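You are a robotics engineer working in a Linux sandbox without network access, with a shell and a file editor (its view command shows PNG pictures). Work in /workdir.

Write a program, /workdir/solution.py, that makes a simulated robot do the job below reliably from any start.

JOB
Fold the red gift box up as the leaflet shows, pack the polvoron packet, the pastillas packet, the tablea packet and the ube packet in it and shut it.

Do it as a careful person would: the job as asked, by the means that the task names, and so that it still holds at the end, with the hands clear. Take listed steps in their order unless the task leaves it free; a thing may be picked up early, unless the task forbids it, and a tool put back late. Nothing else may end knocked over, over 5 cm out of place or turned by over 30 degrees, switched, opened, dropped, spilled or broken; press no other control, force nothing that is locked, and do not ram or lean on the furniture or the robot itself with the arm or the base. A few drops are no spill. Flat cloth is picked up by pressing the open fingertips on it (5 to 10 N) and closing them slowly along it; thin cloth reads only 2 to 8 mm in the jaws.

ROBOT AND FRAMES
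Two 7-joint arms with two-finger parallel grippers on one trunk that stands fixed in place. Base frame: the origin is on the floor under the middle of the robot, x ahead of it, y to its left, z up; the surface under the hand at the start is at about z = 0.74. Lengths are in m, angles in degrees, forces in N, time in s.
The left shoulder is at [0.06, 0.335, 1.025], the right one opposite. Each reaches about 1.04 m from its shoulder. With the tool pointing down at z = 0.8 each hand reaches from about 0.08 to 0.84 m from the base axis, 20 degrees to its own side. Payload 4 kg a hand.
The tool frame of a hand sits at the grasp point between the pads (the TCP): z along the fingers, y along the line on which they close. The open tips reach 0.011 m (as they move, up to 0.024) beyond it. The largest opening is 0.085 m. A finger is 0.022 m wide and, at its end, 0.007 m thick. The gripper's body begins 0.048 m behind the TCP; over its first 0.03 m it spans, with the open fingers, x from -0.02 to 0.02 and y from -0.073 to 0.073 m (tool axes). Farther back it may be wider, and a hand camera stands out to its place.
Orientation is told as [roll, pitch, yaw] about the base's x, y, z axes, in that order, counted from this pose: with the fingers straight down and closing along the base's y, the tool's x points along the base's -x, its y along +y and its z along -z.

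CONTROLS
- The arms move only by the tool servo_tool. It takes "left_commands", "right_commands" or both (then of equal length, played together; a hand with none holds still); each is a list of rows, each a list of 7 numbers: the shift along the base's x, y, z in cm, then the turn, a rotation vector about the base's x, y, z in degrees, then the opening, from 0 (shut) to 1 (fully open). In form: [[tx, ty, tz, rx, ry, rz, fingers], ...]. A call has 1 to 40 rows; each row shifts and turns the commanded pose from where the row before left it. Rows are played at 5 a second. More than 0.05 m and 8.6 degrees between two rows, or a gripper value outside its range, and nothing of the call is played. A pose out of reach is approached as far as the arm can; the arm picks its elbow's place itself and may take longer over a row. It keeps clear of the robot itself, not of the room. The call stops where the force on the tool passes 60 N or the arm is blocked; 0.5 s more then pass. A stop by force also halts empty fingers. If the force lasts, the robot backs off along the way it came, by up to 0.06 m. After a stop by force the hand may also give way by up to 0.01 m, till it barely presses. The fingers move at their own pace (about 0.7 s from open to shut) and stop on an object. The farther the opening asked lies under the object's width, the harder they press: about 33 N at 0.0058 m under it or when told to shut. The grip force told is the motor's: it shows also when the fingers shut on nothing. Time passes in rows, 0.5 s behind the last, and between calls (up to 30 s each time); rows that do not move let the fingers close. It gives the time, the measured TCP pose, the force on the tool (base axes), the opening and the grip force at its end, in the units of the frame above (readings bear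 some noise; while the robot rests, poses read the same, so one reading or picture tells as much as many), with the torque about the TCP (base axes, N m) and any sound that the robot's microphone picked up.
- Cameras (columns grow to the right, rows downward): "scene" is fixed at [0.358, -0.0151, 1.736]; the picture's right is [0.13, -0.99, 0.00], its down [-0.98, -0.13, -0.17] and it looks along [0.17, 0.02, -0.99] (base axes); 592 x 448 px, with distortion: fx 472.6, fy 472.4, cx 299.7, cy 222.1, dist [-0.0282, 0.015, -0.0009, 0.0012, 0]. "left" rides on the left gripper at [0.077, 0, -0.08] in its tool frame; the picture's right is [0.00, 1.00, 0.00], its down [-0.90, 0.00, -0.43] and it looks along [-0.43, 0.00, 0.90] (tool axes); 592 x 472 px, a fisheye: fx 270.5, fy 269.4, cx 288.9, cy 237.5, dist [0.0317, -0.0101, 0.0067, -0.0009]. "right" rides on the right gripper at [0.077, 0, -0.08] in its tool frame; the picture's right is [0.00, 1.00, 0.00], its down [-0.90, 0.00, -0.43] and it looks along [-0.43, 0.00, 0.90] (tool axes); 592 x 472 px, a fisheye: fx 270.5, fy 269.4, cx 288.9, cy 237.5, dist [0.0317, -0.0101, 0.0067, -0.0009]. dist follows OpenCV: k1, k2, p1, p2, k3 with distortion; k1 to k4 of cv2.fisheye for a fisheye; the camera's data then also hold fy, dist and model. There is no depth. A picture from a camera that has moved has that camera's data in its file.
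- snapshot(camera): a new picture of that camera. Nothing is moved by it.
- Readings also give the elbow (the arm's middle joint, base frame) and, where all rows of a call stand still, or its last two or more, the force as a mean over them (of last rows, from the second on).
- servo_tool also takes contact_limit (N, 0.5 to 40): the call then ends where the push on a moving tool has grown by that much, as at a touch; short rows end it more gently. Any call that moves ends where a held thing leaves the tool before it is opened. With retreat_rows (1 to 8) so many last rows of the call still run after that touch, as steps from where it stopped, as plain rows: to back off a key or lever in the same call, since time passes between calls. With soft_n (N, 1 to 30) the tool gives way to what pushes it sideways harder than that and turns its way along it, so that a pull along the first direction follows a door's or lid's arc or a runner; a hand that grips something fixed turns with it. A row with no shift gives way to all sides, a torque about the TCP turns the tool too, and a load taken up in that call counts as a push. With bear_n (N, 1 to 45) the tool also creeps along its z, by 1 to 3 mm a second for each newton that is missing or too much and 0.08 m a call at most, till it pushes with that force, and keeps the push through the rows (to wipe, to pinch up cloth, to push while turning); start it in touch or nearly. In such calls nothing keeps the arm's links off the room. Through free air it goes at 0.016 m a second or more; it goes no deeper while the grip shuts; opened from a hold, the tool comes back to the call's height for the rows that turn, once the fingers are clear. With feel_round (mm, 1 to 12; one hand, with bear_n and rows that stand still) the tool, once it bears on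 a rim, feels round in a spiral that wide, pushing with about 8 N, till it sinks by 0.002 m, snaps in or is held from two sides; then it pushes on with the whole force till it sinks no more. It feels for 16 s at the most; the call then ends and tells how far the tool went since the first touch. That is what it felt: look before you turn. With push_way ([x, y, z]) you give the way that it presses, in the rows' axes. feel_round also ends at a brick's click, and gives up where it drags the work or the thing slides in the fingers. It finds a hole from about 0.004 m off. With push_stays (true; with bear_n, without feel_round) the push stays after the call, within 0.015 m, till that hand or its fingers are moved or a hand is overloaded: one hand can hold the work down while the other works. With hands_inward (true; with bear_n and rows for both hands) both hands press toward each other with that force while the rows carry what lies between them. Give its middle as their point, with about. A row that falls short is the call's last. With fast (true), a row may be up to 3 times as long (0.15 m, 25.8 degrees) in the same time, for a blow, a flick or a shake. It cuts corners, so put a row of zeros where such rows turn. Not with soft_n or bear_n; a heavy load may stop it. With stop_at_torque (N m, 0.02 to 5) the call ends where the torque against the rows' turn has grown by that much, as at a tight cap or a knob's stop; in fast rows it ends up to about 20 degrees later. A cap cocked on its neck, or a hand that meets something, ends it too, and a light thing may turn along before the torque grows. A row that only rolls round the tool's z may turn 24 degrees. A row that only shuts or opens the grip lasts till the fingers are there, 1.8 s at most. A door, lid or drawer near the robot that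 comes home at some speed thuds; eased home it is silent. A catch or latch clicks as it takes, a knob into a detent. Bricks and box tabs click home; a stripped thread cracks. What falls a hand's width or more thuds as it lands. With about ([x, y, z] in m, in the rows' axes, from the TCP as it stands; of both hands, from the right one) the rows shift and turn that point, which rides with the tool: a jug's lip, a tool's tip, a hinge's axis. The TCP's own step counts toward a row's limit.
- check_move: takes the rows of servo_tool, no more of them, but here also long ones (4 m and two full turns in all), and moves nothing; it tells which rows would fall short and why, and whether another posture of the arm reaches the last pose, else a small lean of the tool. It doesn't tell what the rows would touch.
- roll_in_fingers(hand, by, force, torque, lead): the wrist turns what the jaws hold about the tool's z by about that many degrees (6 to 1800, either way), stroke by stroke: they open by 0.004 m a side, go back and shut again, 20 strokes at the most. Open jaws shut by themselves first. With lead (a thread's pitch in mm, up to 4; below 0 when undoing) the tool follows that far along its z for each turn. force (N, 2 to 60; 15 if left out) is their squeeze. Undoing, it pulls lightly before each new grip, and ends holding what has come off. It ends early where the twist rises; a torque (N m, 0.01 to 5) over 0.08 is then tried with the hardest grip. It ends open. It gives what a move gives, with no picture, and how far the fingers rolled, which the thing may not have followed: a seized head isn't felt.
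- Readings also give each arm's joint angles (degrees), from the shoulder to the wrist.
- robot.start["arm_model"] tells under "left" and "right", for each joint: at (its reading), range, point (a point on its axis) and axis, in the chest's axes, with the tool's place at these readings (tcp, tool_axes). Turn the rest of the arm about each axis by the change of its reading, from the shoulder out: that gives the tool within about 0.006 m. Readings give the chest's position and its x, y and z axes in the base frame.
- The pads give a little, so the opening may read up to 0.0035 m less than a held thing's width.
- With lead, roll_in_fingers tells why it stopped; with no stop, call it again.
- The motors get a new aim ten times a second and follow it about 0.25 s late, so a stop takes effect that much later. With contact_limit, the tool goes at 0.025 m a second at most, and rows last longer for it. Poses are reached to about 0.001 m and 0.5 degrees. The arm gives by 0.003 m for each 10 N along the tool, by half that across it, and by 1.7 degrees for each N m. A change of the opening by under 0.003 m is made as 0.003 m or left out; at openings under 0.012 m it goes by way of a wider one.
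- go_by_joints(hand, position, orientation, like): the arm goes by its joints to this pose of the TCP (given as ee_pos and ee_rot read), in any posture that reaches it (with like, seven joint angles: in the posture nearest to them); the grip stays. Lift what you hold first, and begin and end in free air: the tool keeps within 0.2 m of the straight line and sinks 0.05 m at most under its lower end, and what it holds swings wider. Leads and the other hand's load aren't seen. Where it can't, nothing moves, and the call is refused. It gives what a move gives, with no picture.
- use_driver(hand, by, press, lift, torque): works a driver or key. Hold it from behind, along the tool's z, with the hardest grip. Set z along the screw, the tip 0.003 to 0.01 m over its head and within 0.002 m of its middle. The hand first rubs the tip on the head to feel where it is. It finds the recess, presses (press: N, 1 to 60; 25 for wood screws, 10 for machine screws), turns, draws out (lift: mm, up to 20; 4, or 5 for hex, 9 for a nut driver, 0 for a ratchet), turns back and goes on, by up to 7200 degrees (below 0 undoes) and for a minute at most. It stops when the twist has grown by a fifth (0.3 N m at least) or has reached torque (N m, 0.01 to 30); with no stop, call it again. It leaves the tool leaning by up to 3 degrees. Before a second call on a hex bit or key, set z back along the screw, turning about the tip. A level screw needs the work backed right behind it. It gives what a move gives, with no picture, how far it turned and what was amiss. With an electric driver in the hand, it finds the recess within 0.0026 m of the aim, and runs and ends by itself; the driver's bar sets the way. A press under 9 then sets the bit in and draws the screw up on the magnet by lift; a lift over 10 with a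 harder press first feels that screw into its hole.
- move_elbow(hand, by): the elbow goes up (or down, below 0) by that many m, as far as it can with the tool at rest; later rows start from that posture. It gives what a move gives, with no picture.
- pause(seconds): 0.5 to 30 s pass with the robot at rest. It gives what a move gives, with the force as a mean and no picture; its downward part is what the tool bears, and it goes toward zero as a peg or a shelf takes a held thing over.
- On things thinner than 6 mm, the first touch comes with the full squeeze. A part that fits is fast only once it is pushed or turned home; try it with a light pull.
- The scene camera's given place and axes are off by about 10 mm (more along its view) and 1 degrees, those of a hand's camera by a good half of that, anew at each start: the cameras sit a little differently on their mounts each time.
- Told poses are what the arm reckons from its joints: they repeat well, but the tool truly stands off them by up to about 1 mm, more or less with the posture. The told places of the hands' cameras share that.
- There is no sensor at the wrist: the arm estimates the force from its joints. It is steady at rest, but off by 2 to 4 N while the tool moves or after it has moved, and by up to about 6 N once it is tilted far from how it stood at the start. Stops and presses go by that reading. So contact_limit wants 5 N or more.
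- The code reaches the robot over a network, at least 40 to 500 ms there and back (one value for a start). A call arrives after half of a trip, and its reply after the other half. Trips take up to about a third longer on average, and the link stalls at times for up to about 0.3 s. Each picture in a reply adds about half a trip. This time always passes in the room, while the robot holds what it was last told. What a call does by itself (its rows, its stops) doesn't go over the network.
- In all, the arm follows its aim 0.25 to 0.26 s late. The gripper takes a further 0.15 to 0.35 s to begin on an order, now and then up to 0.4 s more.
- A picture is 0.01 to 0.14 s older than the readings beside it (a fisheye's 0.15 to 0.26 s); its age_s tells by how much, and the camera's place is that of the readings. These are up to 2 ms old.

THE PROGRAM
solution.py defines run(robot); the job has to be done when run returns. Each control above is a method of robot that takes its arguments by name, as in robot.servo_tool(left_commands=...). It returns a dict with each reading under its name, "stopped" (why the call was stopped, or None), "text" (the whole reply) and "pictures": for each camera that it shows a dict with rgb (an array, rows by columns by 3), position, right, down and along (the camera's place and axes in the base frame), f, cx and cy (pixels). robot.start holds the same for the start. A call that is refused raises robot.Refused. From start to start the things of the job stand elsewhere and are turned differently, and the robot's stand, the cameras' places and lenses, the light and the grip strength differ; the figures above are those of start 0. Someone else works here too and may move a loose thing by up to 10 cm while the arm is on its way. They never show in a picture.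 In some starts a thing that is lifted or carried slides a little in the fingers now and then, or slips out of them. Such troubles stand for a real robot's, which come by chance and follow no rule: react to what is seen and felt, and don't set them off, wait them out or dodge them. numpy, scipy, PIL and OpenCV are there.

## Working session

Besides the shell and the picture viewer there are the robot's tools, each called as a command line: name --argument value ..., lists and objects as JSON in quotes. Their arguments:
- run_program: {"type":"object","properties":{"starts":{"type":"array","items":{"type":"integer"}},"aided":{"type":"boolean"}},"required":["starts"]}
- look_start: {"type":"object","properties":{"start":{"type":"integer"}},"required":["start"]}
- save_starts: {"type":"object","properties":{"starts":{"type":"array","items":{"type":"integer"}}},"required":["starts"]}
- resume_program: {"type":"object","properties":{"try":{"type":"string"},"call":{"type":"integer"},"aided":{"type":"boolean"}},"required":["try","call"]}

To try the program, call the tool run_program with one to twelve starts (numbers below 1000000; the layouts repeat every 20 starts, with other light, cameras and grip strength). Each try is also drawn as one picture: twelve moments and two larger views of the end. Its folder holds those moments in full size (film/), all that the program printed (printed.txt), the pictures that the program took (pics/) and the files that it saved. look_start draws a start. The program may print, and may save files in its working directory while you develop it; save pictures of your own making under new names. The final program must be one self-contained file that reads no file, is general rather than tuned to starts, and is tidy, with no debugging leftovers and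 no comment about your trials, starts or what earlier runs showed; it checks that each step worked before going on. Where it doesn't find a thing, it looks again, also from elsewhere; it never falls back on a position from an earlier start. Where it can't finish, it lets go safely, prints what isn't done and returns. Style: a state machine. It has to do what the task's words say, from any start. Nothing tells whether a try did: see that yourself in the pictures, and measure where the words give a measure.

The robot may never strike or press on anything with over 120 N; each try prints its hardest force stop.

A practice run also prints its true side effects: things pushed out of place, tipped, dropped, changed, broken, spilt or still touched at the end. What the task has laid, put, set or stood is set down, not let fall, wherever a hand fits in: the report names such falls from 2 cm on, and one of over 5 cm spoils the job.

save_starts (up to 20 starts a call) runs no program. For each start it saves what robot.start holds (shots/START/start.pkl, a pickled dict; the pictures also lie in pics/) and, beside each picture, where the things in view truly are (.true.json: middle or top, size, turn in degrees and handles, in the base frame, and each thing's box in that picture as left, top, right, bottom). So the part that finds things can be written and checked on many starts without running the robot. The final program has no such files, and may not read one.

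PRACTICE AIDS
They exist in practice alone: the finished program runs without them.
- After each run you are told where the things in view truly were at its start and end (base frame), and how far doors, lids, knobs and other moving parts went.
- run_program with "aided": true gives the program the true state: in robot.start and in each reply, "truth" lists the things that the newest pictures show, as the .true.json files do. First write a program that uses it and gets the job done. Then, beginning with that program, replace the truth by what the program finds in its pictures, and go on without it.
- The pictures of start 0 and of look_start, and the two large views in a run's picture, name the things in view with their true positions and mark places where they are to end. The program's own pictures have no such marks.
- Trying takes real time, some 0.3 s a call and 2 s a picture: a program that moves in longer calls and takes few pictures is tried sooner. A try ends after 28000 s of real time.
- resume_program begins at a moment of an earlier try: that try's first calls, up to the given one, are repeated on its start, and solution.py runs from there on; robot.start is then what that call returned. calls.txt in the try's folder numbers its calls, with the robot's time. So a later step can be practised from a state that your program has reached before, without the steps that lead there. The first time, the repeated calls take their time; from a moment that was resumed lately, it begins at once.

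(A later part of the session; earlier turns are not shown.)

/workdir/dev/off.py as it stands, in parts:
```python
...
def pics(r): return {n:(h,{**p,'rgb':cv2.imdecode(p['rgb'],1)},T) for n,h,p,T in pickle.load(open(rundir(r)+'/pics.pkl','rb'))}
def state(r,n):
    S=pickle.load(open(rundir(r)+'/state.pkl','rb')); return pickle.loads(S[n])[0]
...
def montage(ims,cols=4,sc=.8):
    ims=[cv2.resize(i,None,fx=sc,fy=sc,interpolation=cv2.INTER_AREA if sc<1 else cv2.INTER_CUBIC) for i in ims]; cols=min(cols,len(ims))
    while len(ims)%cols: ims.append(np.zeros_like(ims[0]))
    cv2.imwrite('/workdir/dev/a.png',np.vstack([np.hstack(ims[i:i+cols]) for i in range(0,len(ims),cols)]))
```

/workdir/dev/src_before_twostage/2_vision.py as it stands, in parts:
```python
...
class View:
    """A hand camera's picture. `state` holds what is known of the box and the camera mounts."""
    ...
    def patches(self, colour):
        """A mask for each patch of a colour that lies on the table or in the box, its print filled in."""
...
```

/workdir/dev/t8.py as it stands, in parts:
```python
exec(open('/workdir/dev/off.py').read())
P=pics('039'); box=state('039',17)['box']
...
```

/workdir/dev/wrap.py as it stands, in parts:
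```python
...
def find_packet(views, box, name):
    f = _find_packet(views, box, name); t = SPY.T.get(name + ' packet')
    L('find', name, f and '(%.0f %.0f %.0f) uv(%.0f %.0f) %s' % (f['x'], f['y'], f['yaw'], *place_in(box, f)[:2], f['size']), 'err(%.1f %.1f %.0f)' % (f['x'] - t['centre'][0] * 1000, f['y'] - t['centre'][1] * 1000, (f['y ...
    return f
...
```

```bash
cd /workdir; cat src/4_steps.py
```

```text
# --------------------------------------------------------------------------------- steps
# A crease keeps a good half of the angle that it has been bent by, so every panel is bent
# well past the angle at which it is to stay. Steps begin and end with the hands near PARK.

PARK = tips_at((200, 0, 170), upright(-90, 40), OPEN)
FRONT_CREASE = np.array([0, -59, CARD / 2])


def on_panel(angles, name, u, v, above=0):
    """Place of the blank's point (u, v) and axes of its panel, with the creases at `angles`."""
    axes, shift = panel_frames(angles)[name]
    return shift + axes @ (u, v, above), axes


def under_front(angle, radius):
    """Shut fingertips on the outer face of the front wall, `radius` from its crease."""
    point = on_panel({"front": angle}, "front", 25, -59 - radius, -CARD / 2)[0]
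    return tips_at(point, upright(0, np.interp(angle, (44, 100), (0, 28)), (0.3, -1, 0)), 0, (-11, 0, 0))


BASE_FROM_BEHIND = tips_at((10, 10, CARD), upright(0, 28, V), OPEN, foremost=-UP)


def reach_for_front(hands):
    hands.go(hold=[BASE_FROM_BEHIND.shifted(-20, 0, 80)], work=[under_front(0, 71).shifted(0, 0, 80)], free=True)


def peel_front(hands):
    """Push on the front edge and raise it by friction, so that it stays a little off the table."""
    for _ in range(3):
        hands.go(work=[under_front(0, 71).shifted(0, 0, 10)], free=True)
        hands.go(work=[under_front(0, 69).shifted(0, 0, -1.5)], step=5)
        hands.go(work=[under_front(0, 49).shifted(0, 0, -1.5)], step=3)
        hands.go(work=[under_front(angle, 49).shifted(0, 0, 5 * sin(angle)) for angle in range(1, 31)])
        raised = hands.is_held_back("work", V, 5)
        hands.go(work=[under_front(28, 72), under_front(12, 73), under_front(0, 72)], step=8)
        if raised:
            return
    raise Setback("the front edge slips off the fingertip")


def fold_front(hands, box):
    """Hold the base down, peel the front edge up with a fingertip and push the wall over."""
    hands.press("hold", BASE_FROM_BEHIND, 30, sideways=(0, 4))
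    if box["front"] < 9:
        peel_front(hands)
    hands.go(work=[under_front(0, 72), under_front(0, 53)], step=4)
    hands.go(work=[under_front(angle, np.interp(angle, (4, 44), (53, 48)))
                   for angle in (*range(4, 45, 4), *range(50, 137, 6))])
    hands.go(work=[under_front(angle, 50) for angle in range(124, 50, -12)]
             + [under_front(50, 56), under_front(50, 56).shifted(0, -10, 70)])
    hands.go(hold=[BASE_FROM_BEHIND.shifted(0, 0, 15), BASE_FROM_BEHIND.shifted(-30, 0, 110)])


def front_grip(angle, lean):
    """Pinch on the front wall, left of its thumb notch."""
    return tips_at((-32, -59, 28), upright(90, lean, -U)).turned(FRONT_CREASE, U, 90 - angle)


def above_front(angle, lean):
    return front_grip(angle, lean).shifted(0, (angle - 90) / 2, 55).opened(50)


def take_front(hands, angle, lean):
    grip = front_grip(angle, lean)
    hands.go(hold=[above_front(angle, lean).shifted(-20, 0, 30), above_front(angle, lean)], free=True)
    hands.go(hold=[grip.opened(50)], step=12)
    hands.go(hold=[grip.opened(10), grip, grip, grip])
    hands.expect_width("hold", 1.5, 7, "the front wall is not in the fingers")


def leave_front(hands, angle, lean):
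    grip = front_grip(angle, lean).opened(50)
    hands.go(hold=[grip, grip, grip, above_front(angle, lean), above_front(angle, lean).shifted(-20, 0, 30)])


def slide_box(hands, box, goal):
    """Take the box by its front wall and slide it to another place on the table."""
    take_front(hands, box["front"], 0)
    hands.face(goal, hands.side)
    hands.go(hold=[front_grip(box["front"], 0)], step=10, turn=3)
    leave_front(hands, box["front"], 0)


def rolled(pose, share):
    """A pose that rides with the blank while its work side is tipped up."""
    return pose.turned(np.array([-120, 0, 0]), V, -14 * share).shifted(0, 0, 5 * share)


def back_ear_grip(wall, ear=None):
    """Pinch on the back ear; bending the ear keeps the hand clear of the table and the lid."""
    ear = np.interp(wall, (15, 60, 110, 165), (36, 15, -5, -42)) if ear is None else ear
    point, axes = on_panel({"back": wall, "right back ear": ear}, "right back ear", 108, 96)
    return tips_at(point, standing(axes @ (cos(25), sin(25), 0), axes[:, 1]))


BASE_OVER_FRONT = tips_at((-10, -25, CARD), upright(0, 25, -V), OPEN, foremost=-UP)


def fold_back(hands, box):
    """Tip the blank to get hold of a back ear, then hold the base down and swing the wall over."""
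    front = box["front"] - 4
    grip, ear = front_grip(front, 0), rolled(back_ear_grip(0, 18), 1)
    take_front(hands, box["front"], 0)
    hands.go(hold=[rolled(grip, share) for share in (0, 0.3, 0.6, 1)])
    hands.go(work=[ear.backed(70).shifted(0, 0, 30).opened(55), ear.backed(60).opened(55)], free=True)
    hands.go(work=[ear.opened(55)], step=15)
    hands.go(work=[ear.opened(10), ear, ear, ear])
    hands.expect_width("work", 1.5, 7, "the back ear is not in the fingers")
    shares = (0.75, 0.5, 0.25, 0)
    hands.go(hold=[rolled(grip, share) for share in shares],
             work=[rolled(back_ear_grip(14 * (1 - share), 36 - 18 * share), share) for share in shares])
    leave_front(hands, front, 0)
    hands.go(hold=[BASE_OVER_FRONT.shifted(0, -15, 100), BASE_OVER_FRONT.shifted(0, 0, 65)])
    hands.press("hold", BASE_OVER_FRONT, 32)
    hands.go(work=[back_ear_grip(angle) for angle in range(20, 141, 5)])
    for top in (144, 148, 152):
        hands.go(work=[back_ear_grip(top)])
        if np.linalg.norm(hands.force("work")) > 20:
            break
    hands.go(work=[back_ear_grip(angle) for angle in np.linspace(top - 7, 86, 9)])
    ear = back_ear_grip(86).opened(50)
    hands.go(work=[ear, ear, ear, ear.backed(70)])
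    hands.go(hold=[BASE_OVER_FRONT.shifted(0, 0, 15), BASE_OVER_FRONT.shifted(0, -15, 100)])


def behind_ear(wall, wall_angle, angle, gap=0):
    """Shut fingertips on the outer face of an ear."""
    name = f"right {wall} ear"
    point, axes = on_panel({wall: wall_angle, name: angle}, name, 130, 79 if wall == "back" else -89, -CARD / 2 - gap)
    angles, u, v = {"back": ((20, 90, 170), (0.7, 0.4, 0.2), (0.05, -0.1, -0.35)),
                    "front": ((0, 90, 170), (0.25, 0.3, 0.25), (-0.2, 0, 0.2))}[wall]
    direction = (np.interp(angle, angles, u), np.interp(angle, angles, v), 1)
    return tips_at(point, standing(direction, -V), foremost=axes[:, 2])


def fold_ear(hands, wall, wall_angle):
    """Push an ear in as far as it goes, so that it stays about square to its wall."""
    first = -18 if wall == "back" else -5
    start = behind_ear(wall, wall_angle, first, 12)
    near = start.shifted(60, 0, 25) if wall == "back" else start.shifted(20, -10, 60)
    hands.go(work=[near.shifted(30, 0, 60), near], free=True)
    hands.go(work=[start], step=25)
    hands.go(work=[behind_ear(wall, wall_angle, angle) for angle in np.linspace(first, 166, 18)])
    end = behind_ear(wall, wall_angle, 75, 5)
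    hands.go(work=[behind_ear(wall, wall_angle, angle) for angle in np.linspace(154, 75, 7)] + [end, end.backed(70)])


def hold_front_upright(hands, box):
    take_front(hands, box["front"], 18)
    hands.go(hold=[front_grip(angle, 18) for angle in np.linspace(box["front"], 90, 5)])


def fold_ears(hands, box, walls=("back", "front")):
    hold_front_upright(hands, box)
    for wall in walls:
        fold_ear(hands, wall, box["back"] if wall == "back" else 90)
    hands.go(hold=[front_grip(angle, 18) for angle in np.linspace(90, box["front"], 5)])
    leave_front(hands, box["front"], 18)


def ears_grip(share, u=-90):
    """Pinch on the tips of both ears; lowering it (share 1) draws the back wall upright."""
    return tips_at((u, 17 - 13 * share, 33 - 22 * share), upright(180, 40 - 25 * share, -V))


def draw_ears_down(hands, box, angle):
    """Force the pinched ears down till the back wall stands at an angle, and ease off."""
    low = ears_grip(1).shifted(0, 0, 89.5 - angle + 0.27 * (box["back"] - 64))
    low = low.shifted(0, 0, hands.force_down("hold", low, 48) + 2.5)
    hands.go(hold=[low], step=4)
    return low


def take_ears(hands, box):
    """Hold the front and back walls by their ears on the hold side.

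    The back wall is left leaning a little: upright, its other ear would pin the side flap
    to the table, and its top edge could catch the flap's rim.
    """
    with hands.swapped():
        hold_front_upright(hands, box)
    wide, grip = ears_grip(0, -94).opened(40), ears_grip(0, -91)
    hands.go(hold=[wide.shifted(-20, 0, 90), wide.shifted(0, 0, 60)], step=25, free=True)
    hands.go(hold=[wide], step=20)
    hands.go(hold=[grip.opened(12), grip, grip, grip])
    hands.expect_width("hold", 1.5, 9, "the pair of ears is not in the fingers")
    hands.go(hold=[ears_grip(share) for share in (0.25, 0.5, 0.75, 1)], step=4)
    grip = draw_ears_down(hands, box, 85)
    with hands.swapped():
        leave_front(hands, 90, 18)
    return grip


WALL_GRIP = tips_at((-89.8, -12, 40), upright(0, 8, -V), 10).opened(0)


def take_wall(hands):
    """Pinch the finished side wall on the hold side."""
    hands.go(hold=[WALL_GRIP.shifted(-30, -15, 100).opened(40), WALL_GRIP.backed(50).opened(40)], free=True)
    hands.go(hold=[WALL_GRIP.opened(40)], step=15)
    hands.go(hold=[WALL_GRIP.opened(14), WALL_GRIP, WALL_GRIP, WALL_GRIP])
    hands.expect_width("hold", 6, 15, "the side wall is not in the fingers")
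    return WALL_GRIP


def let_go(hands, grip):
    grip = grip.opened(40)
    hands.go(hold=[grip, grip, grip, grip.shifted(0, -5, 40), grip.shifted(-20, -15, 90)])


def inner_finger(u, z, opening, lean):
    return finger_at((u, 0, z), upright(0, lean), opening, -U)


# u, z, opening and lean that lift the side flap, curl it over the ears and take it astride.
SIDE_UP = [(186, 55, 0, 42), (160, 84, 35, 35), (128, 100, 65, 28), (92, 104, 75, 22)]
SIDE_OVER = [(66, 96, 75, 15), (54, 75, 72, 12), (49, 58, 55, 8)]
SIDE_AGAIN = [(80, 90, OPEN, 42), (52, 94, OPEN, 36), (25, 88, OPEN, 25), (49, 58, 55, 8)]
SIDE_DOWN = [(53, 42, 42, 3), (61, 24, 31, 0), (62, 7, 30, 0)]


def get_under_side(hands, grip):
    """Tip the box to get a finger under a flat side flap."""
    def tipped(angle):
        return grip.turned(np.array([-93, 0, 0]), V, -angle).shifted(0, 0, angle / 3)

    hands.go(hold=[tipped(angle) for angle in (3, 6, 9, 11)])
    hands.go(work=[inner_finger(245, 110, 0, 42)], free=True)
    hands.go(work=[inner_finger(240, 36, 0, 42), inner_finger(203, 27, 0, 42)], step=12)
    hands.go(hold=[tipped(angle) for angle in (9, 6, 3, 0, 0)])


def gather_side(hands):
    """Take a flap that is curled already between the open fingers."""
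    hands.go(work=[inner_finger(120, 210, OPEN, 36), inner_finger(100, 130, OPEN, 42)], free=True)
    hands.go(work=[inner_finger(*key) for key in SIDE_AGAIN], step=6)


def seat_tabs(hands):
    """Squeeze the lining against its wall, work its tabs into the slots and press them home."""
    if hands.go(work=[inner_finger(*key) for key in SIDE_DOWN], step=5, touch=25):
        raise Setback("a finger came down on something")
    hands.expect_width("work", 0, 48, "the side flap is jammed")
    for opening, z in ((24, 8), (20, 9), (16, 9), (12, 9), (7, 9)):
        hands.go(work=[inner_finger(min(91.5 - opening, 83), z, opening, 0)] * 3)
    hands.expect_width("work", 7.5, 20, "the side flap is not in the fingers")
    squeeze = hands.aim("work")
    hands.go(work=[squeeze.shifted(0, 0, -16)] * 18 + [squeeze], step=4)
    rim = tips_at((89, 0, 66), upright())
    hands.go(work=[squeeze.opened(36)] * 3 + [tips_at((90, 0, 85), upright(), 36)] + [rim.shifted(0, 0, 24)] * 3,
             free=True)
    hands.go(work=[rim.shifted(0, 0, 6)])
    hands.go(work=[rim.shifted(0, 0, -11)], step=3)
    hands.go(work=[rim.shifted(0, 0, 10), rim.shifted(10, -10, 60)])


def fold_side(hands, box, first, curled, confirm):
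    """Fold a side flap over the ears and lock it; tell if its tabs have clicked.

    `confirm` is given the angle at which the side wall is to be seen on the way.
    """
    grip = take_ears(hands, box) if first else take_wall(hands)
    if curled:
        gather_side(hands)
    else:
        get_under_side(hands, grip)
        confirm(10)
        hands.go(work=[inner_finger(*key) for key in SIDE_UP], step=8)
        confirm(88)
        hands.go(work=[inner_finger(*key) for key in SIDE_OVER], step=6)
    if first:
        grip = draw_ears_down(hands, box, 91)
    clicks = hands.clicks
    seat_tabs(hands)
    for _ in range(2):
        if hands.clicks == clicks:
            gather_side(hands)
            seat_tabs(hands)
    let_go(hands, grip)
    return hands.clicks > clicks


def tuck_grip(box, angle):
    point, axes = on_panel({**box, "tuck": angle}, "tuck", 54, 264)
    return tips_at(point, standing(axes @ (cos(28), sin(28), 0), axes[:, 1]))


def crease_tuck(hands, box):
    """Pinch the tuck flap from the side and bend it forward."""
    grip = tuck_grip(box, box["tuck"])
    hands.go(work=[grip.backed(100).opened(45), grip.backed(60).opened(45)], free=True)
    hands.go(work=[grip.opened(45)], step=20)
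    hands.go(work=[grip.opened(10), grip, grip, grip])
    hands.expect_width("work", 1.5, 7, "the tuck flap is not in the fingers")
    hands.go(work=[tuck_grip(box, angle) for angle in (*np.linspace(box["tuck"], 119, 18), *np.linspace(112, 60, 8))])
    grip = tuck_grip(box, 60).opened(40)
    hands.go(work=[grip, grip, grip, grip.backed(70)])


def at_wing(box, u, above, opening, swing):
    point, axes = on_panel(box, "lid", u, 160, above)
    direction = axes @ (cos(swing) * cos(15), sin(15), -sin(swing) * cos(15))
    return finger_at(point, standing(direction, axes[:, 1]), opening, axes[:, 2])


# u, height over the lid, opening and swing of the finger that sweeps a wing onto the lid.
WING_SWEEP = [(116, -20, 32, 22), (114, -4, 32, 22), (111, 14, 32, 20), (101, 27, 32, 15), (85, 33, 32, 8),
              (68, 33, 32, 2), (54, 32, 32, 0), (48, 22, 21, 0), (47, 10, 8, 0)]


def crease_wing(hands, box):
    """Sweep a wing in and squeeze it flat on the lid; it springs back to a right angle."""
    start = at_wing(box, 150, -22, 32, 22)
    hands.go(work=[start.shifted(60, 0, 40), start], free=True)
    hands.go(work=[at_wing(box, *key) for key in WING_SWEEP + WING_SWEEP[-1:] * 3], step=6)
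    back_out = [WING_SWEEP[i] for i in (7, 6, 6, 5, 4)] + [(150, 33, 32, 8)]
    hands.go(work=[at_wing(box, *key) for key in back_out], step=10)


RIM_PRESS = tips_at((-88, 0, 66), upright(90, 88, -U), 60, foremost=-UP)
LID_U = -20


def behind_lid(lid, down, lean, opening):
    """The rear fingertip on the lid, `down` from the tuck flap's crease."""
    point = on_panel({"back": 90, "lid": lid}, "lid", LID_U, 236.6 - down, -CARD / 2)[0]
    return finger_at(point, upright(-90, lean, V), opening, V, depth=0)


def astride(lid, tuck, down, out):
    """One fingertip on the lid and one on the tuck flap, so far from the crease between them."""
    angles = {"back": 90, "lid": lid, "tuck": tuck}
    rear = on_panel(angles, "lid", LID_U, 236.6 - down, -CARD / 2)[0]
    front = on_panel(angles, "tuck", LID_U, 236.6 + out, -CARD / 2)[0]
    span = front - rear
    return tips_at((rear + front) / 2, upright(-90, np.degrees(np.arctan2(span[2], -span[1])), V),
                   np.linalg.norm(span))


TUCK_IN = [(46, 59, 20, 40), (47, 70, 24, 40), (50, 82, 28, 40), (53, 94, 33, 39), (56, 104, 38, 38),
           (58, 112, 42, 37), (62, 114, 44, 35), (66, 113, 46, 32), (70, 110, 48, 29), (74, 106, 50, 25),
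           (78, 101, 50, 20)]


def shut_lid(hands, box):
    """Bring the lid down while the front finger steers the tuck flap in behind the front wall."""
    hands.go(hold=[RIM_PRESS.backed(60).shifted(0, 0, 55)])
    hands.press("hold", RIM_PRESS, 20, give=0.6)
    first = min(box["back"] + box["lid"] - 90, 46)
    start, *pushes = [behind_lid(lid, np.interp(lid, (-19, 0), (15, 20)), np.interp(lid, (-19, 46), (10, 25)), OPEN)
                      for lid in np.linspace(first, 46, 8)]
    start = start.shifted(0, 12, 0)
    hands.go(work=[start.shifted(150, -20, 100), start.shifted(0, 0, 80)], free=True)
    hands.go(work=[start], step=15)
    hands.go(work=pushes, step=10)
    hands.go(work=[pushes[-1].opened(opening) for opening in (70, 58, 58)])
    for key in TUCK_IN:
        hands.go(work=[astride(*key)] * 2, step=5)
    hands.go(work=[behind_lid(79, 50, -5, 60)] + [behind_lid(lid, 50, 0, 80) for lid in (80, 85, 90, 95)], step=4)
    hands.go(work=[behind_lid(95, 50, 0, 80).shifted(0, 0, up) for up in (12, 80)], step=10)
    hands.go(hold=[RIM_PRESS.shifted(0, 0, 15), RIM_PRESS.backed(50).shifted(0, 0, 50)])
```

```bash
cd /workdir; sed -n '/^== 208 pack/,/^== 296/p' runs/083_start57/log.txt | cut -c1-230
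```

```text
== 208 pack (491 4 0.5) err(1.6 -1.4 0.5) Lid -17/-18
find polvoron None 
209 go_to:1183  L(-261 -10 231) F(-0 1 -2) w85 j96,17,65,65 R(260 -10 231) F(1 0 -2) w85 j95,17,66,64 box(-1 -2 0)  
find polvoron (334 329 -3) uv(-327 -154) (62, 40, 22) err(0.9 -2.8 1)
212 go_to:1183  L(-207 -0 178) F(3 -0 1) w85 j103,-7,47,95 R(206 0 178) F(-1 2 0) w85 j104,-5,46,92 box(-1 -2 0)  
213 check every row is in reach
214 hover:1069  L(327 -154 121) F(1 -1 0) w85 j132,20,35,72 box(1 -2 -0) B 89 
find polvoron None 
== SETBACK the polvoron packet is not where it was
216 let_go:1239  L(327 -154 242) F(2 -1 -0) w85 j119,1,60,93 box(1 -2 -0)  
217 let_go:1239  R(-252 -3 282) F(-0 2 0) w85 j93,-8,65,91 box(1 -2 -0)  
218 go_to:1183  L(-207 1 177) F(2 1 1) w85 j103,-13,48,100 R(207 0 178) F(-1 2 0) w85 j103,-5,46,92 box(-1 -2 0)  
fit wrong 0.046
== 220 pack (491 4 0.5) err(1.6 -1.0 0.5) Lid -17/-17
find polvoron (335 328 -9) uv(-326 -153) (62, 40, 22) err(2.2 -3.8 -5)
221 go_to:1183  L(-207 -0 178) F(3 1 1) w85 j104,-13,47,100 R(207 0 178) F(1 2 1) w85 j104,-5,46,92 box(-1 -2 0)  
222 check every row is in reach
223 hover:1069  L(325 -222 123) F(1 -0 0) w85 j142,12,31,85 box(1 -2 -0)  
find polvoron (333 332 -2) uv(-329 -154) (62, 40, 22) err(0.4 0.1 2)
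225 pick_up:1074  L(329 -154 66) F(-1 -1 1) w64 j136,28,22,63 box(1 -2 -0)  
226 pick_up:1075  L(329 -155 32) F(1 -1 -2) w64 j138,34,14,58 box(1 -2 -0)  
227 pick_up:1077  L(329 -155 32) F(2 -2 -0) w40 j138,34,15,58 box(1 -2 -0)  
228 stow:1094  L(35 0 119) F(-0 -1 -0) w40 j86,20,56,39 box(1 -2 -0) pol(34 1 99 y-91 t0) 
229 stow:1096  L(35 1 35) F(-1 0 2) w40 j90,24,46,37 box(1 -2 -0) pol(35 2 14 y-90 t0) stopped in row 5 (left hand): the force on the tool changed by as much as was asked; the commanded pose now lies on the row's line, as far alon
230 stow:1103  L(36 1 65) F(-1 -1 0) w47 j89,23,50,38 box(1 -1 -0)  
231 push_back:1114  L(35 -36 56) F(1 -1 -1) w19 j96,44,52,107 box(1 -1 -0)  
232 push_back:1115  L(35 -35 33) F(1 -0 -1) w19 j96,46,50,106 box(1 -1 -0)  
233 push_back:1117  L(35 -1 34) F(0 -1 1) w19 j90,45,53,110 box(1 1 -0) pol(35 36 14 y-89 t0) 
234 stow:1106  L(35 -1 123) F(1 -1 -1) w19 j86,39,64,115 box(1 1 -0)  
235 go_to:1183  L(-207 1 178) F(5 -0 2) w85 j103,-6,47,93 R(207 -0 178) F(1 2 -1) w85 j104,-5,46,92 box(-1 1 0)  
fit wrong 0.071
== 237 pack (494 4 -0.1) err(1.5 -0.8 -0.1) Lid -17/-18
find polvoron (528 27 -3) uv(-23 35) (62, 40, 22) err(2.5 -11.5 -4)
== 237 pack (494 4 -0.1) err(1.5 -0.8 -0.1) Lid -17/-18
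find pastillas None 
238 go_to:1183  L(-260 -10 231) F(-2 -0 -1) w85 j95,17,66,65 R(261 -10 231) F(0 -1 -2) w85 j94,17,66,64 box(-1 -2 0)  
find pastillas (476 339 9) uv(-335 -18) (60, 36, 20) err(-2.0 1.7 -0)
241 go_to:1183  L(-207 0 179) F(3 -0 -0) w85 j103,-6,47,93 R(207 0 179) F(-0 3 1) w85 j103,-6,46,92 box(-1 -2 0)  
242 check every row is in reach
243 hover:1069  L(335 -19 121) F(0 -1 1) w85 j107,21,46,63 box(1 -2 0)  
find pastillas None 
== SETBACK the pastillas packet is not where it was
245 let_go:1239  L(334 -19 241) F(1 -1 -2) w85 j96,13,66,70 box(1 -2 0)  
246 let_go:1239  R(-252 0 283) F(1 5 -1) w85 j93,-9,65,91 box(1 -2 0)  
247 go_to:1183  L(-208 0 179) F(2 -2 -0) w85 j102,-11,48,98 R(207 0 178) F(1 2 0) w85 j103,-6,46,93 box(-1 -2 0)  
fit wrong 0.077
== 249 pack (494 4 0.1) err(1.6 -1.0 0.1) Lid -17/-18
find pastillas None 
250 go_to:1183  L(-259 -10 231) F(-1 -1 -0) w85 j95,14,65,68 R(260 -10 231) F(-1 0 1) w85 j94,17,66,64 box(-1 -2 0)  
find pastillas (477 338 9) uv(-334 -16) (60, 36, 20) err(-1.4 1.1 0)
253 go_to:1183  L(-208 0 178) F(3 -1 1) w85 j103,-12,48,100 R(207 -1 178) F(-1 3 -1) w85 j103,-7,46,94 box(-1 -2 0)  
254 check every row is in reach
255 hover:1069  L(334 -88 122) F(0 -1 -0) w85 j120,16,40,66 box(1 -2 -0)  
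find pastillas (478 338 9) uv(-334 -15) (60, 36, 20) err(0.2 0.6 -0)
257 pick_up:1074  L(334 -13 67) F(0 -1 1) w60 j110,21,38,63 box(1 -2 -0) pas(374 -35 10 y-79 t0) 
258 pick_up:1075  L(334 -15 33) F(-1 -1 -0) w60 j112,23,32,61 box(1 -2 -0) pas(417 -56 10 y-79 t0) 
259 pick_up:1077  L(333 -16 32) F(-1 -1 -0) w0 j112,23,32,61 box(1 -2 -0)  
== SETBACK the packet is not in the fingers
260 let_go:1239  L(334 -15 153) F(-0 -0 -1) w25 j105,15,51,68 box(1 -2 -0)  
261 let_go:1239  R(-252 -1 282) F(0 2 0) w85 j93,-10,65,92 box(1 -2 -0)  
262 go_to:1183  L(-207 -0 178) F(2 -0 0) w85 j103,-11,48,98 R(207 0 178) F(2 3 1) w85 j103,-7,46,93 box(-1 -2 0)  
fit wrong 0.075
== 264 pack (494 4 0.0) err(1.6 -0.7 0.0) Lid -16/-18
find pastillas None 
265 go_to:1183  L(-260 -10 231) F(-1 0 -2) w85 j95,14,66,67 R(260 -10 232) F(1 1 -1) w85 j95,16,65,65 box(-1 -2 0)  
find pastillas (436 424 9) uv(-420 -58) (60, 36, 20) err(-1.1 3.4 -2)
268 go_to:1183  L(-208 0 178) F(4 -3 1) w85 j103,-12,48,99 R(207 0 178) F(1 2 -1) w85 j103,-8,47,94 box(-1 -2 0)  
269 check every row is in reach
270 hover:1069  L(420 -58 122) F(0 -0 -1) w85 j112,17,44,79 box(1 -2 -0)  
find pastillas None 
== SETBACK the pastillas packet is not where it was
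272 let_go:1239  L(420 -58 242) F(1 1 -1) w85 j101,10,64,86 box(1 -2 -0)  
273 let_go:1239  R(-252 -0 281) F(1 2 -1) w85 j93,-11,66,93 box(1 -2 -0)  
274 go_to:1183  L(-208 -0 178) F(3 -0 1) w85 j103,-16,48,103 R(207 0 178) F(-0 2 1) w85 j103,-8,46,94 box(-1 -2 0)  
fit wrong 0.076
== 276 pack (494 4 0.1) err(1.6 -1.0 0.1) Lid -16/-18
find pastillas None 
277 go_to:1183  L(-261 -10 231) F(-1 -0 -0) w85 j95,12,65,70 R(260 -10 231) F(2 -0 -1) w85 j95,16,66,65 box(-1 -2 0)  
find pastillas (437 424 9) uv(-420 -56) (60, 36, 20) err(-0.1 2.9 -2)
280 go_to:1183  L(-207 1 179) F(2 -1 1) w85 j103,-17,48,103 R(207 -0 179) F(0 2 -0) w85 j103,-9,46,95 box(-1 -2 0)  
281 check every row is in reach
282 hover:1069  L(421 -126 122) F(0 0 -1) w85 j124,14,38,84 box(1 -2 -0)  
find pastillas (437 421 12) uv(-417 -56) (60, 36, 20) err(-0.0 0.1 1)
284 pick_up:1074  L(417 -57 67) F(1 -0 0) w60 j116,18,33,74 box(1 -2 -0)  
285 pick_up:1075  L(417 -56 33) F(1 1 2) w60 j117,21,28,72 box(1 -2 -0)  
286 pick_up:1077  L(417 -56 33) F(0 0 2) w36 j117,21,28,72 box(1 -2 -0)  
287 stow:1094  L(-35 -0 120) F(0 -0 -1) w36 j76,17,61,38 box(1 -2 -0) pas(-35 0 98 y-90 t0) 
288 stow:1096  L(-35 1 36) F(2 -1 2) w36 j80,20,51,36 box(1 -2 -0) pas(-35 1 13 y-90 t0) 
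289 stow:1103  L(-34 0 65) F(-2 -1 1) w43 j79,19,54,37 box(1 -2 -0)  
290 push_back:1114  L(-34 -32 56) F(-1 -1 -1) w19 j84,39,57,109 box(1 -2 -0)  
291 push_back:1115  L(-35 -33 33) F(0 -0 -0) w19 j85,41,54,108 box(1 -2 -0)  
292 push_back:1117  L(-35 2 34) F(-0 0 0) w19 j78,40,58,113 box(1 -1 -0) pas(-34 37 13 y-90 t0) 
293 stow:1106  L(-35 2 124) F(0 -1 0) w19 j74,36,68,116 box(1 -1 -0)  
294 go_to:1183  L(-207 -1 178) F(2 -0 -0) w85 j103,-9,47,97 R(207 -0 178) F(0 3 0) w85 j103,-9,46,96 box(-1 -1 0)  
fit wrong 0.074
== 296 pack (494 4 0.1) err(1.2 -1.0 0.1) Lid -16/-18
```

```bash
cd /workdir; sed -n '/^== 205 pack/,/^== 281/p' runs/083_start60/log.txt | cut -c1-230
```

```text
== 205 pack (488 -2 -0.9) err(0.5 -0.6 0.1) Lid -17/-17
find polvoron (429 309 21) uv(-309 -63) (62, 40, 22) err(0.0 -0.3 1)
206 go_to:1183  L(-207 -0 178) F(3 -1 1) w85 j104,-6,46,93 R(207 -0 178) F(1 1 0) w85 j104,-8,46,95 box(-1 -1 -1)  
207 check every row is in reach
208 hover:1069  L(309 -64 122) F(-0 1 1) w85 j116,17,42,48 box(1 -1 -0)  
find polvoron (429 308 24) uv(-309 -63) (62, 40, 22) err(0.3 -1.1 4)
210 pick_up:1074  L(309 -63 67) F(-3 1 -1) w64 j119,22,32,41 box(1 -1 -0)  
211 pick_up:1075  L(309 -63 32) F(-1 0 -1) w64 j120,25,26,39 box(1 -1 -0)  
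212 pick_up:1077  L(309 -64 32) F(-1 -0 0) w40 j120,25,26,39 box(1 -1 -0) pol(310 -63 11 y-66 t0) 
213 stow:1094  L(144 -10 119) F(-2 0 -1) w0 j98,23,51,46 box(1 -1 -0) pol(160 -9 11 y-91 t0) stopped in row 15 (left hand): the held thing left the tool; the commanded pose is now the measured one
214 stow:1094  L(35 0 120) F(-1 2 -0) w0 j85,23,58,38 R(-207 3 178) F(-2 1 0) w85 j104,-7,46,95 box(1 -1 -0) B 89 
== SETBACK the packet is not in the fingers
215 let_go:1239  L(35 -0 240) F(-1 -1 -1) w25 j75,18,75,42 box(1 -1 -0)  
216 let_go:1239  R(-253 4 282) F(-1 2 -0) w85 j94,-10,65,94 box(1 -1 -0)  
217 go_to:1183  L(-207 0 179) F(3 1 0) w85 j104,-7,46,94 R(206 -1 178) F(1 1 1) w85 j104,-7,46,94 box(-1 -1 -1)  
fit wrong 0.029
== 219 pack (488 -1 -1.0) err(0.5 -0.4 0.0) Lid -17/-17
find polvoron (480 160 -3) uv(-161 -10) (62, 40, 22) err(-0.7 1.1 -2)
220 go_to:1183  L(-207 0 178) F(3 1 1) w85 j104,-7,46,94 R(207 0 178) F(1 1 0) w85 j104,-7,46,94 box(-0 -1 -1)  
221 check every row is in reach
222 hover:1069  L(162 -80 122) F(-1 4 1) w85 j112,20,44,48 box(0 -1 -0)  
find polvoron (481 160 0) uv(-161 -9) (62, 40, 22) err(0.1 0.9 1)
224 pick_up:1074  L(162 -9 66) F(-2 -0 -1) w64 j103,23,42,47 box(0 -1 -0)  
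225 pick_up:1075  L(161 -9 32) F(-1 2 -1) w64 j104,26,37,45 box(0 -1 -0)  
226 pick_up:1077  L(160 -9 33) F(-1 1 -1) w40 j104,26,37,45 box(0 -1 -0)  
227 stow:1094  L(139 -7 121) F(-3 1 1) w6 j98,21,51,47 box(0 -1 -0) pol(161 -7 11 y-83 t0) stopped in row 6 (left hand): the held thing left the tool; the commanded pose is now the measured one
228 stow:1094  L(35 0 119) F(-1 0 -1) w0 j86,21,57,40 R(-207 4 178) F(-1 2 -0) w85 j104,-7,46,94 box(0 -1 -0)  
== SETBACK the packet is not in the fingers
229 let_go:1239  L(35 -0 240) F(-1 1 -1) w25 j75,17,75,44 box(0 -1 -0)  
230 let_go:1239  R(-253 5 282) F(-0 1 -1) w85 j94,-10,65,93 box(0 -1 -0)  
231 go_to:1183  L(-207 1 178) F(4 1 -1) w85 j104,-11,46,98 R(207 -0 178) F(-0 0 -0) w85 j104,-7,46,94 box(-0 -1 -1)  
fit wrong 0.038
== 233 pack (488 -2 -1.0) err(0.5 -0.6 0.0) Lid -17/-17
find polvoron (484 162 9) uv(-164 -6) (62, 40, 22) err(1.3 2.0 2)
234 go_to:1183  L(-207 -0 179) F(5 1 -1) w85 j104,-11,46,98 R(207 -1 179) F(-0 1 -1) w85 j104,-7,46,94 box(-1 -1 -1)  
235 check every row is in reach
236 hover:1069  L(164 -6 122) F(-3 2 0) w85 j99,15,50,46 box(1 -1 -0)  
find polvoron (481 161 7) uv(-162 -9) (62, 40, 22) err(-2.1 0.8 -0)
238 pick_up:1074  L(162 -9 66) F(-1 1 0) w64 j103,19,41,44 box(1 -1 -0)  
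239 pick_up:1075  L(162 -9 31) F(-0 -0 1) w64 j104,21,36,43 box(1 -1 -0)  
240 pick_up:1077  L(162 -9 31) F(-0 0 1) w40 j104,21,36,43 box(1 -1 -0)  
241 stow:1094  L(35 -1 119) F(-1 0 -1) w40 j86,18,56,42 box(1 -1 -0) pol(35 -0 99 y-91 t0) 
242 stow:1096  L(35 1 34) F(-1 -1 1) w40 j90,21,45,39 box(1 -1 -0) pol(35 2 14 y-91 t0) 
243 stow:1103  L(35 0 64) F(-1 1 -2) w47 j89,20,49,40 box(1 -1 -0)  
244 push_back:1114  L(34 -34 57) F(-1 1 0) w20 j94,42,52,111 box(1 -1 -0)  
245 push_back:1115  L(35 -35 33) F(-1 -0 -2) w20 j95,44,50,109 box(1 -1 -0)  
246 push_back:1117  L(35 -2 33) F(-0 2 -2) w20 j90,43,53,113 box(1 1 -0) pol(35 35 14 y-91 t0) 
247 stow:1106  L(35 -2 124) F(-2 2 -1) w20 j85,37,63,118 box(1 1 -0)  
248 go_to:1183  L(-208 0 178) F(5 3 0) w85 j104,-9,46,95 R(207 1 178) F(2 1 1) w85 j104,-7,46,94 box(-1 1 -1)  
fit wrong 0.024
== 250 pack (490 -1 -1.2) err(0.7 -0.3 -0.2) Lid -17/-17
find polvoron (525 22 -5) uv(-24 35) (62, 40, 22) err(2.5 -10.9 -4)
== 250 pack (490 -1 -1.2) err(0.7 -0.3 -0.2) Lid -17/-17
find pastillas (553 263 22) uv(-266 57) (60, 36, 20) err(-0.2 -0.6 -1)
251 go_to:1183  L(-207 -0 178) F(4 2 1) w85 j104,-9,46,95 R(207 -0 179) F(1 1 1) w85 j104,-7,46,94 box(-0 -1 -1)  
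252 check every row is in reach
253 hover:1069  L(266 57 122) F(-1 1 -0) w85 j91,16,54,47 box(0 -1 0)  
find pastillas (551 264 23) uv(-267 55) (60, 36, 20) err(-2.5 -0.0 -0)
255 pick_up:1074  L(266 55 67) F(-0 2 0) w60 j94,18,46,45 box(0 -1 0)  
256 pick_up:1075  L(267 55 33) F(-2 1 1) w60 j96,19,41,44 box(0 -1 0)  
257 pick_up:1077  L(267 55 33) F(-2 1 1) w36 j96,19,41,44 box(0 -1 0) pas(267 55 10 y-67 t0) 
258 stow:1094  L(117 -8 121) F(-3 1 0) w0 j95,20,52,47 box(0 -1 0) pas(147 -8 10 y-91 t0) stopped in row 14 (left hand): the held thing left the tool; the commanded pose is now the measured one
259 stow:1094  L(-35 -0 120) F(-1 1 -2) w0 j75,20,63,36 R(-207 4 179) F(-2 1 1) w85 j104,-7,46,94 box(0 -1 0)  
== SETBACK the packet is not in the fingers
260 let_go:1239  L(-36 -0 240) F(-1 -0 -0) w25 j64,17,79,40 box(0 -1 0)  
261 let_go:1239  R(-253 5 282) F(1 1 0) w85 j93,-10,65,93 box(0 -1 0)  
262 go_to:1183  L(-207 -0 179) F(4 0 1) w85 j104,-11,46,97 R(207 0 179) F(1 1 0) w85 j104,-7,46,94 box(-0 -1 -1)  
fit wrong 0.023
== 264 pack (490 -2 -1.2) err(0.8 -0.8 -0.2) Lid -17/-17
find pastillas (486 147 0) uv(-149 -7) (60, 36, 20) err(1.1 0.9 1)
265 go_to:1183  L(-207 0 178) F(2 1 1) w85 j104,-10,46,97 R(207 -0 179) F(0 1 0) w85 j104,-7,47,94 box(-1 -1 -1)  
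266 check every row is in reach
267 hover:1069  L(148 -77 122) F(-1 1 1) w85 j110,17,45,46 box(1 -1 0)  
find pastillas (486 147 -0) uv(-148 -7) (60, 36, 20) err(0.9 0.8 1)
269 pick_up:1074  L(149 -7 67) F(-2 2 -2) w60 j101,21,43,48 box(1 -1 0)  
270 pick_up:1075  L(149 -7 32) F(-2 2 -1) w60 j102,23,38,47 box(1 -1 0)  
271 pick_up:1077  L(149 -7 32) F(-1 2 -0) w36 j102,23,38,47 box(1 -1 0)  
272 stow:1094  L(-35 0 120) F(-1 2 -0) w36 j76,19,61,37 box(1 -1 0) pas(-35 1 98 y-92 t0) 
273 stow:1096  L(-35 -1 35) F(-1 2 2) w36 j79,22,52,35 box(1 -1 0) pas(-36 -0 13 y-92 t0) 
274 stow:1103  L(-35 -1 65) F(-2 1 0) w43 j78,21,55,36 box(1 -1 0)  
275 push_back:1114  L(-35 -33 57) F(-2 -1 0) w22 j84,41,58,108 box(1 -1 0)  
276 push_back:1115  L(-34 -33 33) F(-1 2 -1) w22 j85,42,55,107 box(1 -1 0)  
277 push_back:1117  L(-34 3 33) F(-2 2 -3) w21 j78,42,58,112 box(1 0 0) pas(-36 37 13 y-91 t0) 
278 stow:1106  L(-34 2 124) F(-1 2 -1) w21 j74,38,68,115 box(1 0 0)  
279 go_to:1183  L(-208 0 178) F(4 2 1) w85 j104,-6,46,93 R(207 -0 178) F(1 0 -1) w85 j104,-7,46,94 box(-1 0 -1)  
fit wrong 0.034
== 281 pack (490 -1 -1.2) err(0.0 -0.5 -0.2) Lid -17/-17
```

```bash
cd /workdir; cat dev/off.py; ls runs/083_start57; ls runs/083_start57/pics | sed -n 1,100p | tr '\n' ' '
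```

```text
import pickle,glob,sys,time
exec(''.join(open(f).read() for f in sorted(glob.glob('/workdir/src/[1-9]_*.py'))))
np.set_printoptions(suppress=True,precision=2,linewidth=200)
def rundir(r): return sorted(glob.glob('/workdir/runs/%s*'%r))[0]
def pics(r): return {n:(h,{**p,'rgb':cv2.imdecode(p['rgb'],1)},T) for n,h,p,T in pickle.load(open(rundir(r)+'/pics.pkl','rb'))}
def state(r,n):
    S=pickle.load(open(rundir(r)+'/state.pkl','rb')); return pickle.loads(S[n])[0]
def overlay(v,st,shape=box_shape,sil=None):
    sil=sil or v.box
    im=np.ascontiguousarray(v.picture['rgb'][:,:,::-1]).copy()
    for c in cv2.findContours(sil.inside.astype(np.uint8),cv2.RETR_LIST,cv2.CHAIN_APPROX_NONE)[0]: im[c[:,0,1],c[:,0,0]]=(255,255,0)
    f=shape(st); px=v.project(np.vstack(f),st)[sil.outline_points(f,st)]
    for p in np.round(px).astype(int): cv2.circle(im,tuple(p),1,(255,0,0),-1)
    return im
def montage(ims,cols=4,sc=.8):
    ims=[cv2.resize(i,None,fx=sc,fy=sc,interpolation=cv2.INTER_AREA if sc<1 else cv2.INTER_CUBIC) for i in ims]; cols=min(cols,len(ims))
    while len(ims)%cols: ims.append(np.zeros_like(ims[0]))
    cv2.imwrite('/workdir/dev/a.png',np.vstack([np.hstack(ims[i:i+cols]) for i in range(0,len(ims),cols)]))
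calls.txt
film
film.png
log.txt
pics
pics.pkl
printed.txt
solution.py
state.pkl
000_left.json 000_left.png 000_right.json 000_right.png 000_scene.json 000_scene.png 008_left.json 008_left.png 009_right.json 009_right.png 011_left.json 011_left.png 012_right.json 012_right.png 015_left.json 015_left.png 016_right.json 016_right.png 018_left.json 018_left.png 019_right.json 019_right.png 022_left.json 022_left.png 023_right.json 023_right.png 028_left.json 028_left.png 029_right.json 029_right.png 050_left.json 050_left.png 051_right.json 051_right.png 063_left.json 063_left.png 064_right.json 064_right.png 095_left.json 095_left.png 096_right.json 096_right.png 107_left.json 107_left.png 108_right.json 108_right.png 131_left.json 131_left.png 132_right.json 132_right.png 156_left.json 156_left.png 157_right.json 157_right.png 180_left.json 180_left.png 181_right.json 181_right.png 183_left.json 183_left.png 184_right.json 184_right.png 211_left.json 211_left.png 212_right.json 212_right.png 223_left.json 223_left.png 224_right.json 224_right.png 226_left.json 226_left.png 227_right.json 227_right.png 246_left.json 246_left.png 247_right.json 247_right.png 249_left.json 249_left.png 250_right.json 250_right.png 255_left.json 255_left.png 259_left.json 259_left.png 260_right.json 260_right.png 264_left.json 264_left.png 277_left.json 277_left.png 278_right.json 278_right.png 280_left.json 280_left.png 281_right.json 281_right.png 286_left.json 286_left.png 
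```

```bash
cd /workdir; cat > dev/t9.py <<'E'
exec(open('/workdir/dev/off.py').read())
P=pics('083_start57'); box=state('083_start57',237)['box']
ims=[]
for n,name in ((215,'polvoron'),(224,'polvoron'),(244,'pastillas'),(256,'pastillas'),(271,'pastillas'),(283,'pastillas')):
    h,p,T=P[n]; v=View(h,p); im=np.ascontiguousarray(p['rgb'][:,:,::-1]).copy()
    m=v.colours[name].astype(np.uint8)
    for c in cv2.findContours(m,cv2.RETR_LIST,cv2.CHAIN_APPROX_NONE)[0]: im[c[:,0,1],c[:,0,0]]=(255,255,0)
    for pa in v.patches(name):
        for c in cv2.findContours(pa.astype(np.uint8),cv2.RETR_LIST,cv2.CHAIN_APPROX_NONE)[0]: im[c[:,0,1],c[:,0,0]]=(255,0,0)
    print(n,name,len(list(v.patches(name))),bool(find_packet([v],box,name)))
    ims.append(im)
montage(ims,3,.9)
E
python3 dev/t9.py
```

```text
215 polvoron 0 False
224 polvoron 1 True
244 pastillas 1 False
256 pastillas 1 True
271 pastillas 1 False
283 pastillas 1 True
```

View /workdir/dev/a.png

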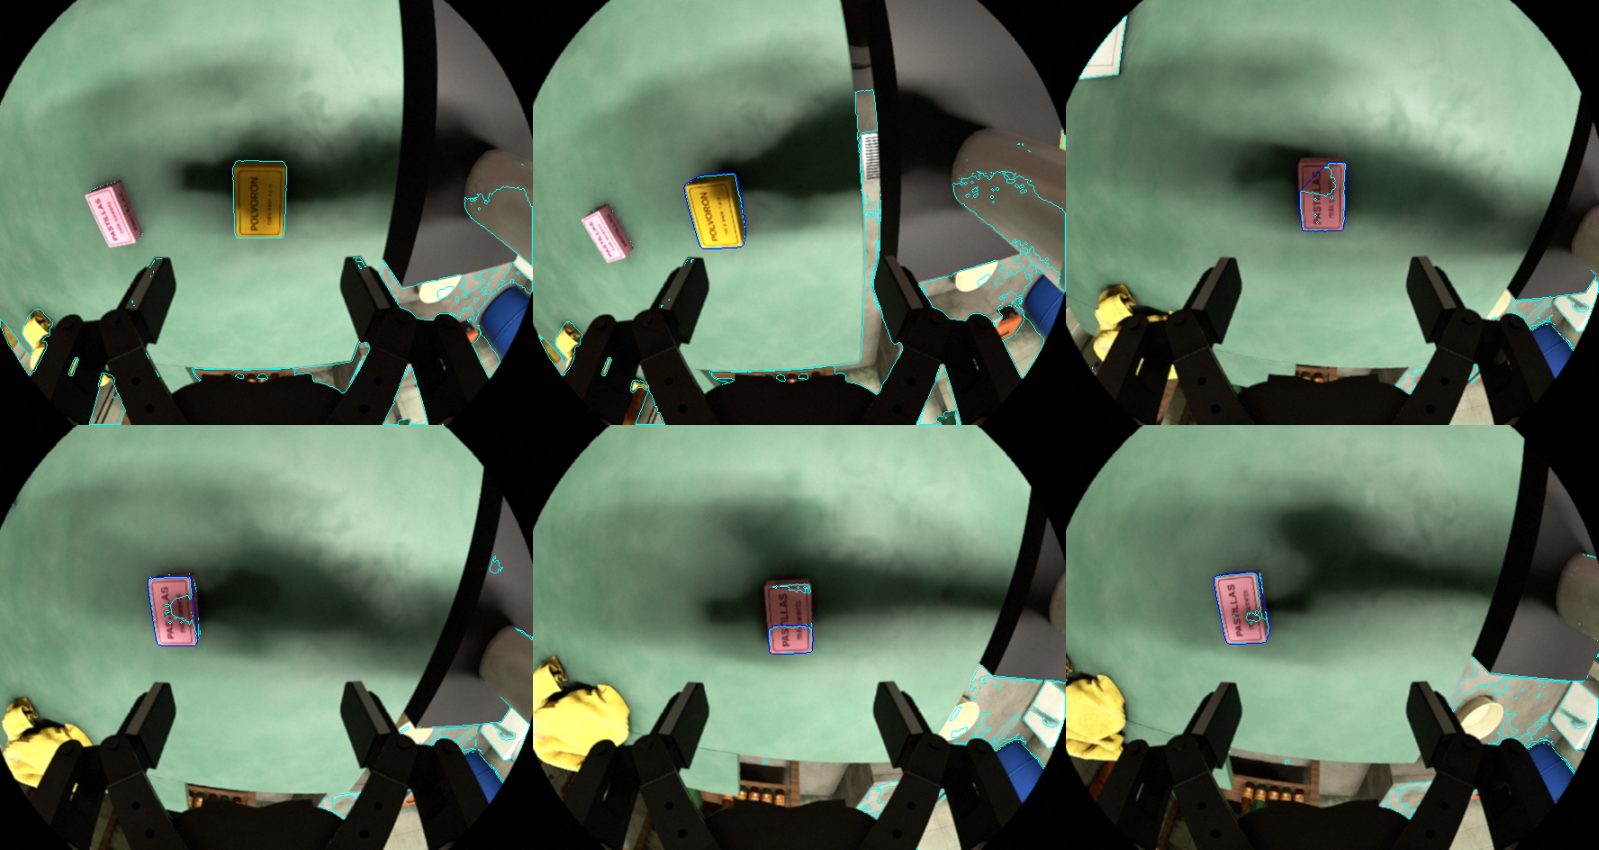

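```bash
cd /workdir; for d in runs/07[0-9]_* runs/08[0-9]_*; do n=$(grep -c 'pick_up.* w[1-4][0-9] ' $d/log.txt 2>/dev/null); s=$(grep 'stow.*left the tool' $d/log.txt | grep -o '[a-z][a-z][a-z]([-0-9 yt]*) stopped' | tr '\n' ' '); [ -n "$s" ] && echo "$d picks=$n $s"; done; grep -h SETBACK runs/07[0-9]_*/log.txt runs/08*/log.txt | sort | uniq -c | sort -rn
```

```text
runs/078_start43 picks=5 pol(167 -11 11 y-88 t0) stopped 
runs/078_start49 picks=5 pas(154 -11 11 y-92 t0) stopped 
runs/083_start58 picks=5 tab(202 -9 11 y-21 t0) stopped 
runs/083_start60 picks=7 pol(160 -9 11 y-91 t0) stopped pol(161 -7 11 y-83 t0) stopped pas(147 -8 10 y-91 t0) stopped 
runs/083_start63 picks=5 tab(207 -9 13 y-22 t0) stopped 
     10 == SETBACK the packet is not in the fingers
      4 == SETBACK the side flap is not in the fingers
      3 == SETBACK the pastillas packet is not where it was
      2 == SETBACK test
      2 == SETBACK a wall has sprung back
      1 == SETBACK the polvoron packet is not where it was
      1 == SETBACK the front edge slips off the fingertip
      1 == SETBACK stopped in row 3 (right hand): the force on the tool passed its limit at 70 N (the readings are from after the stop); the commanded pose is now the measured one
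      1 == SETBACK a pose was out of reachgrep: runs/077_start34/log.txt: No such file or directory
```

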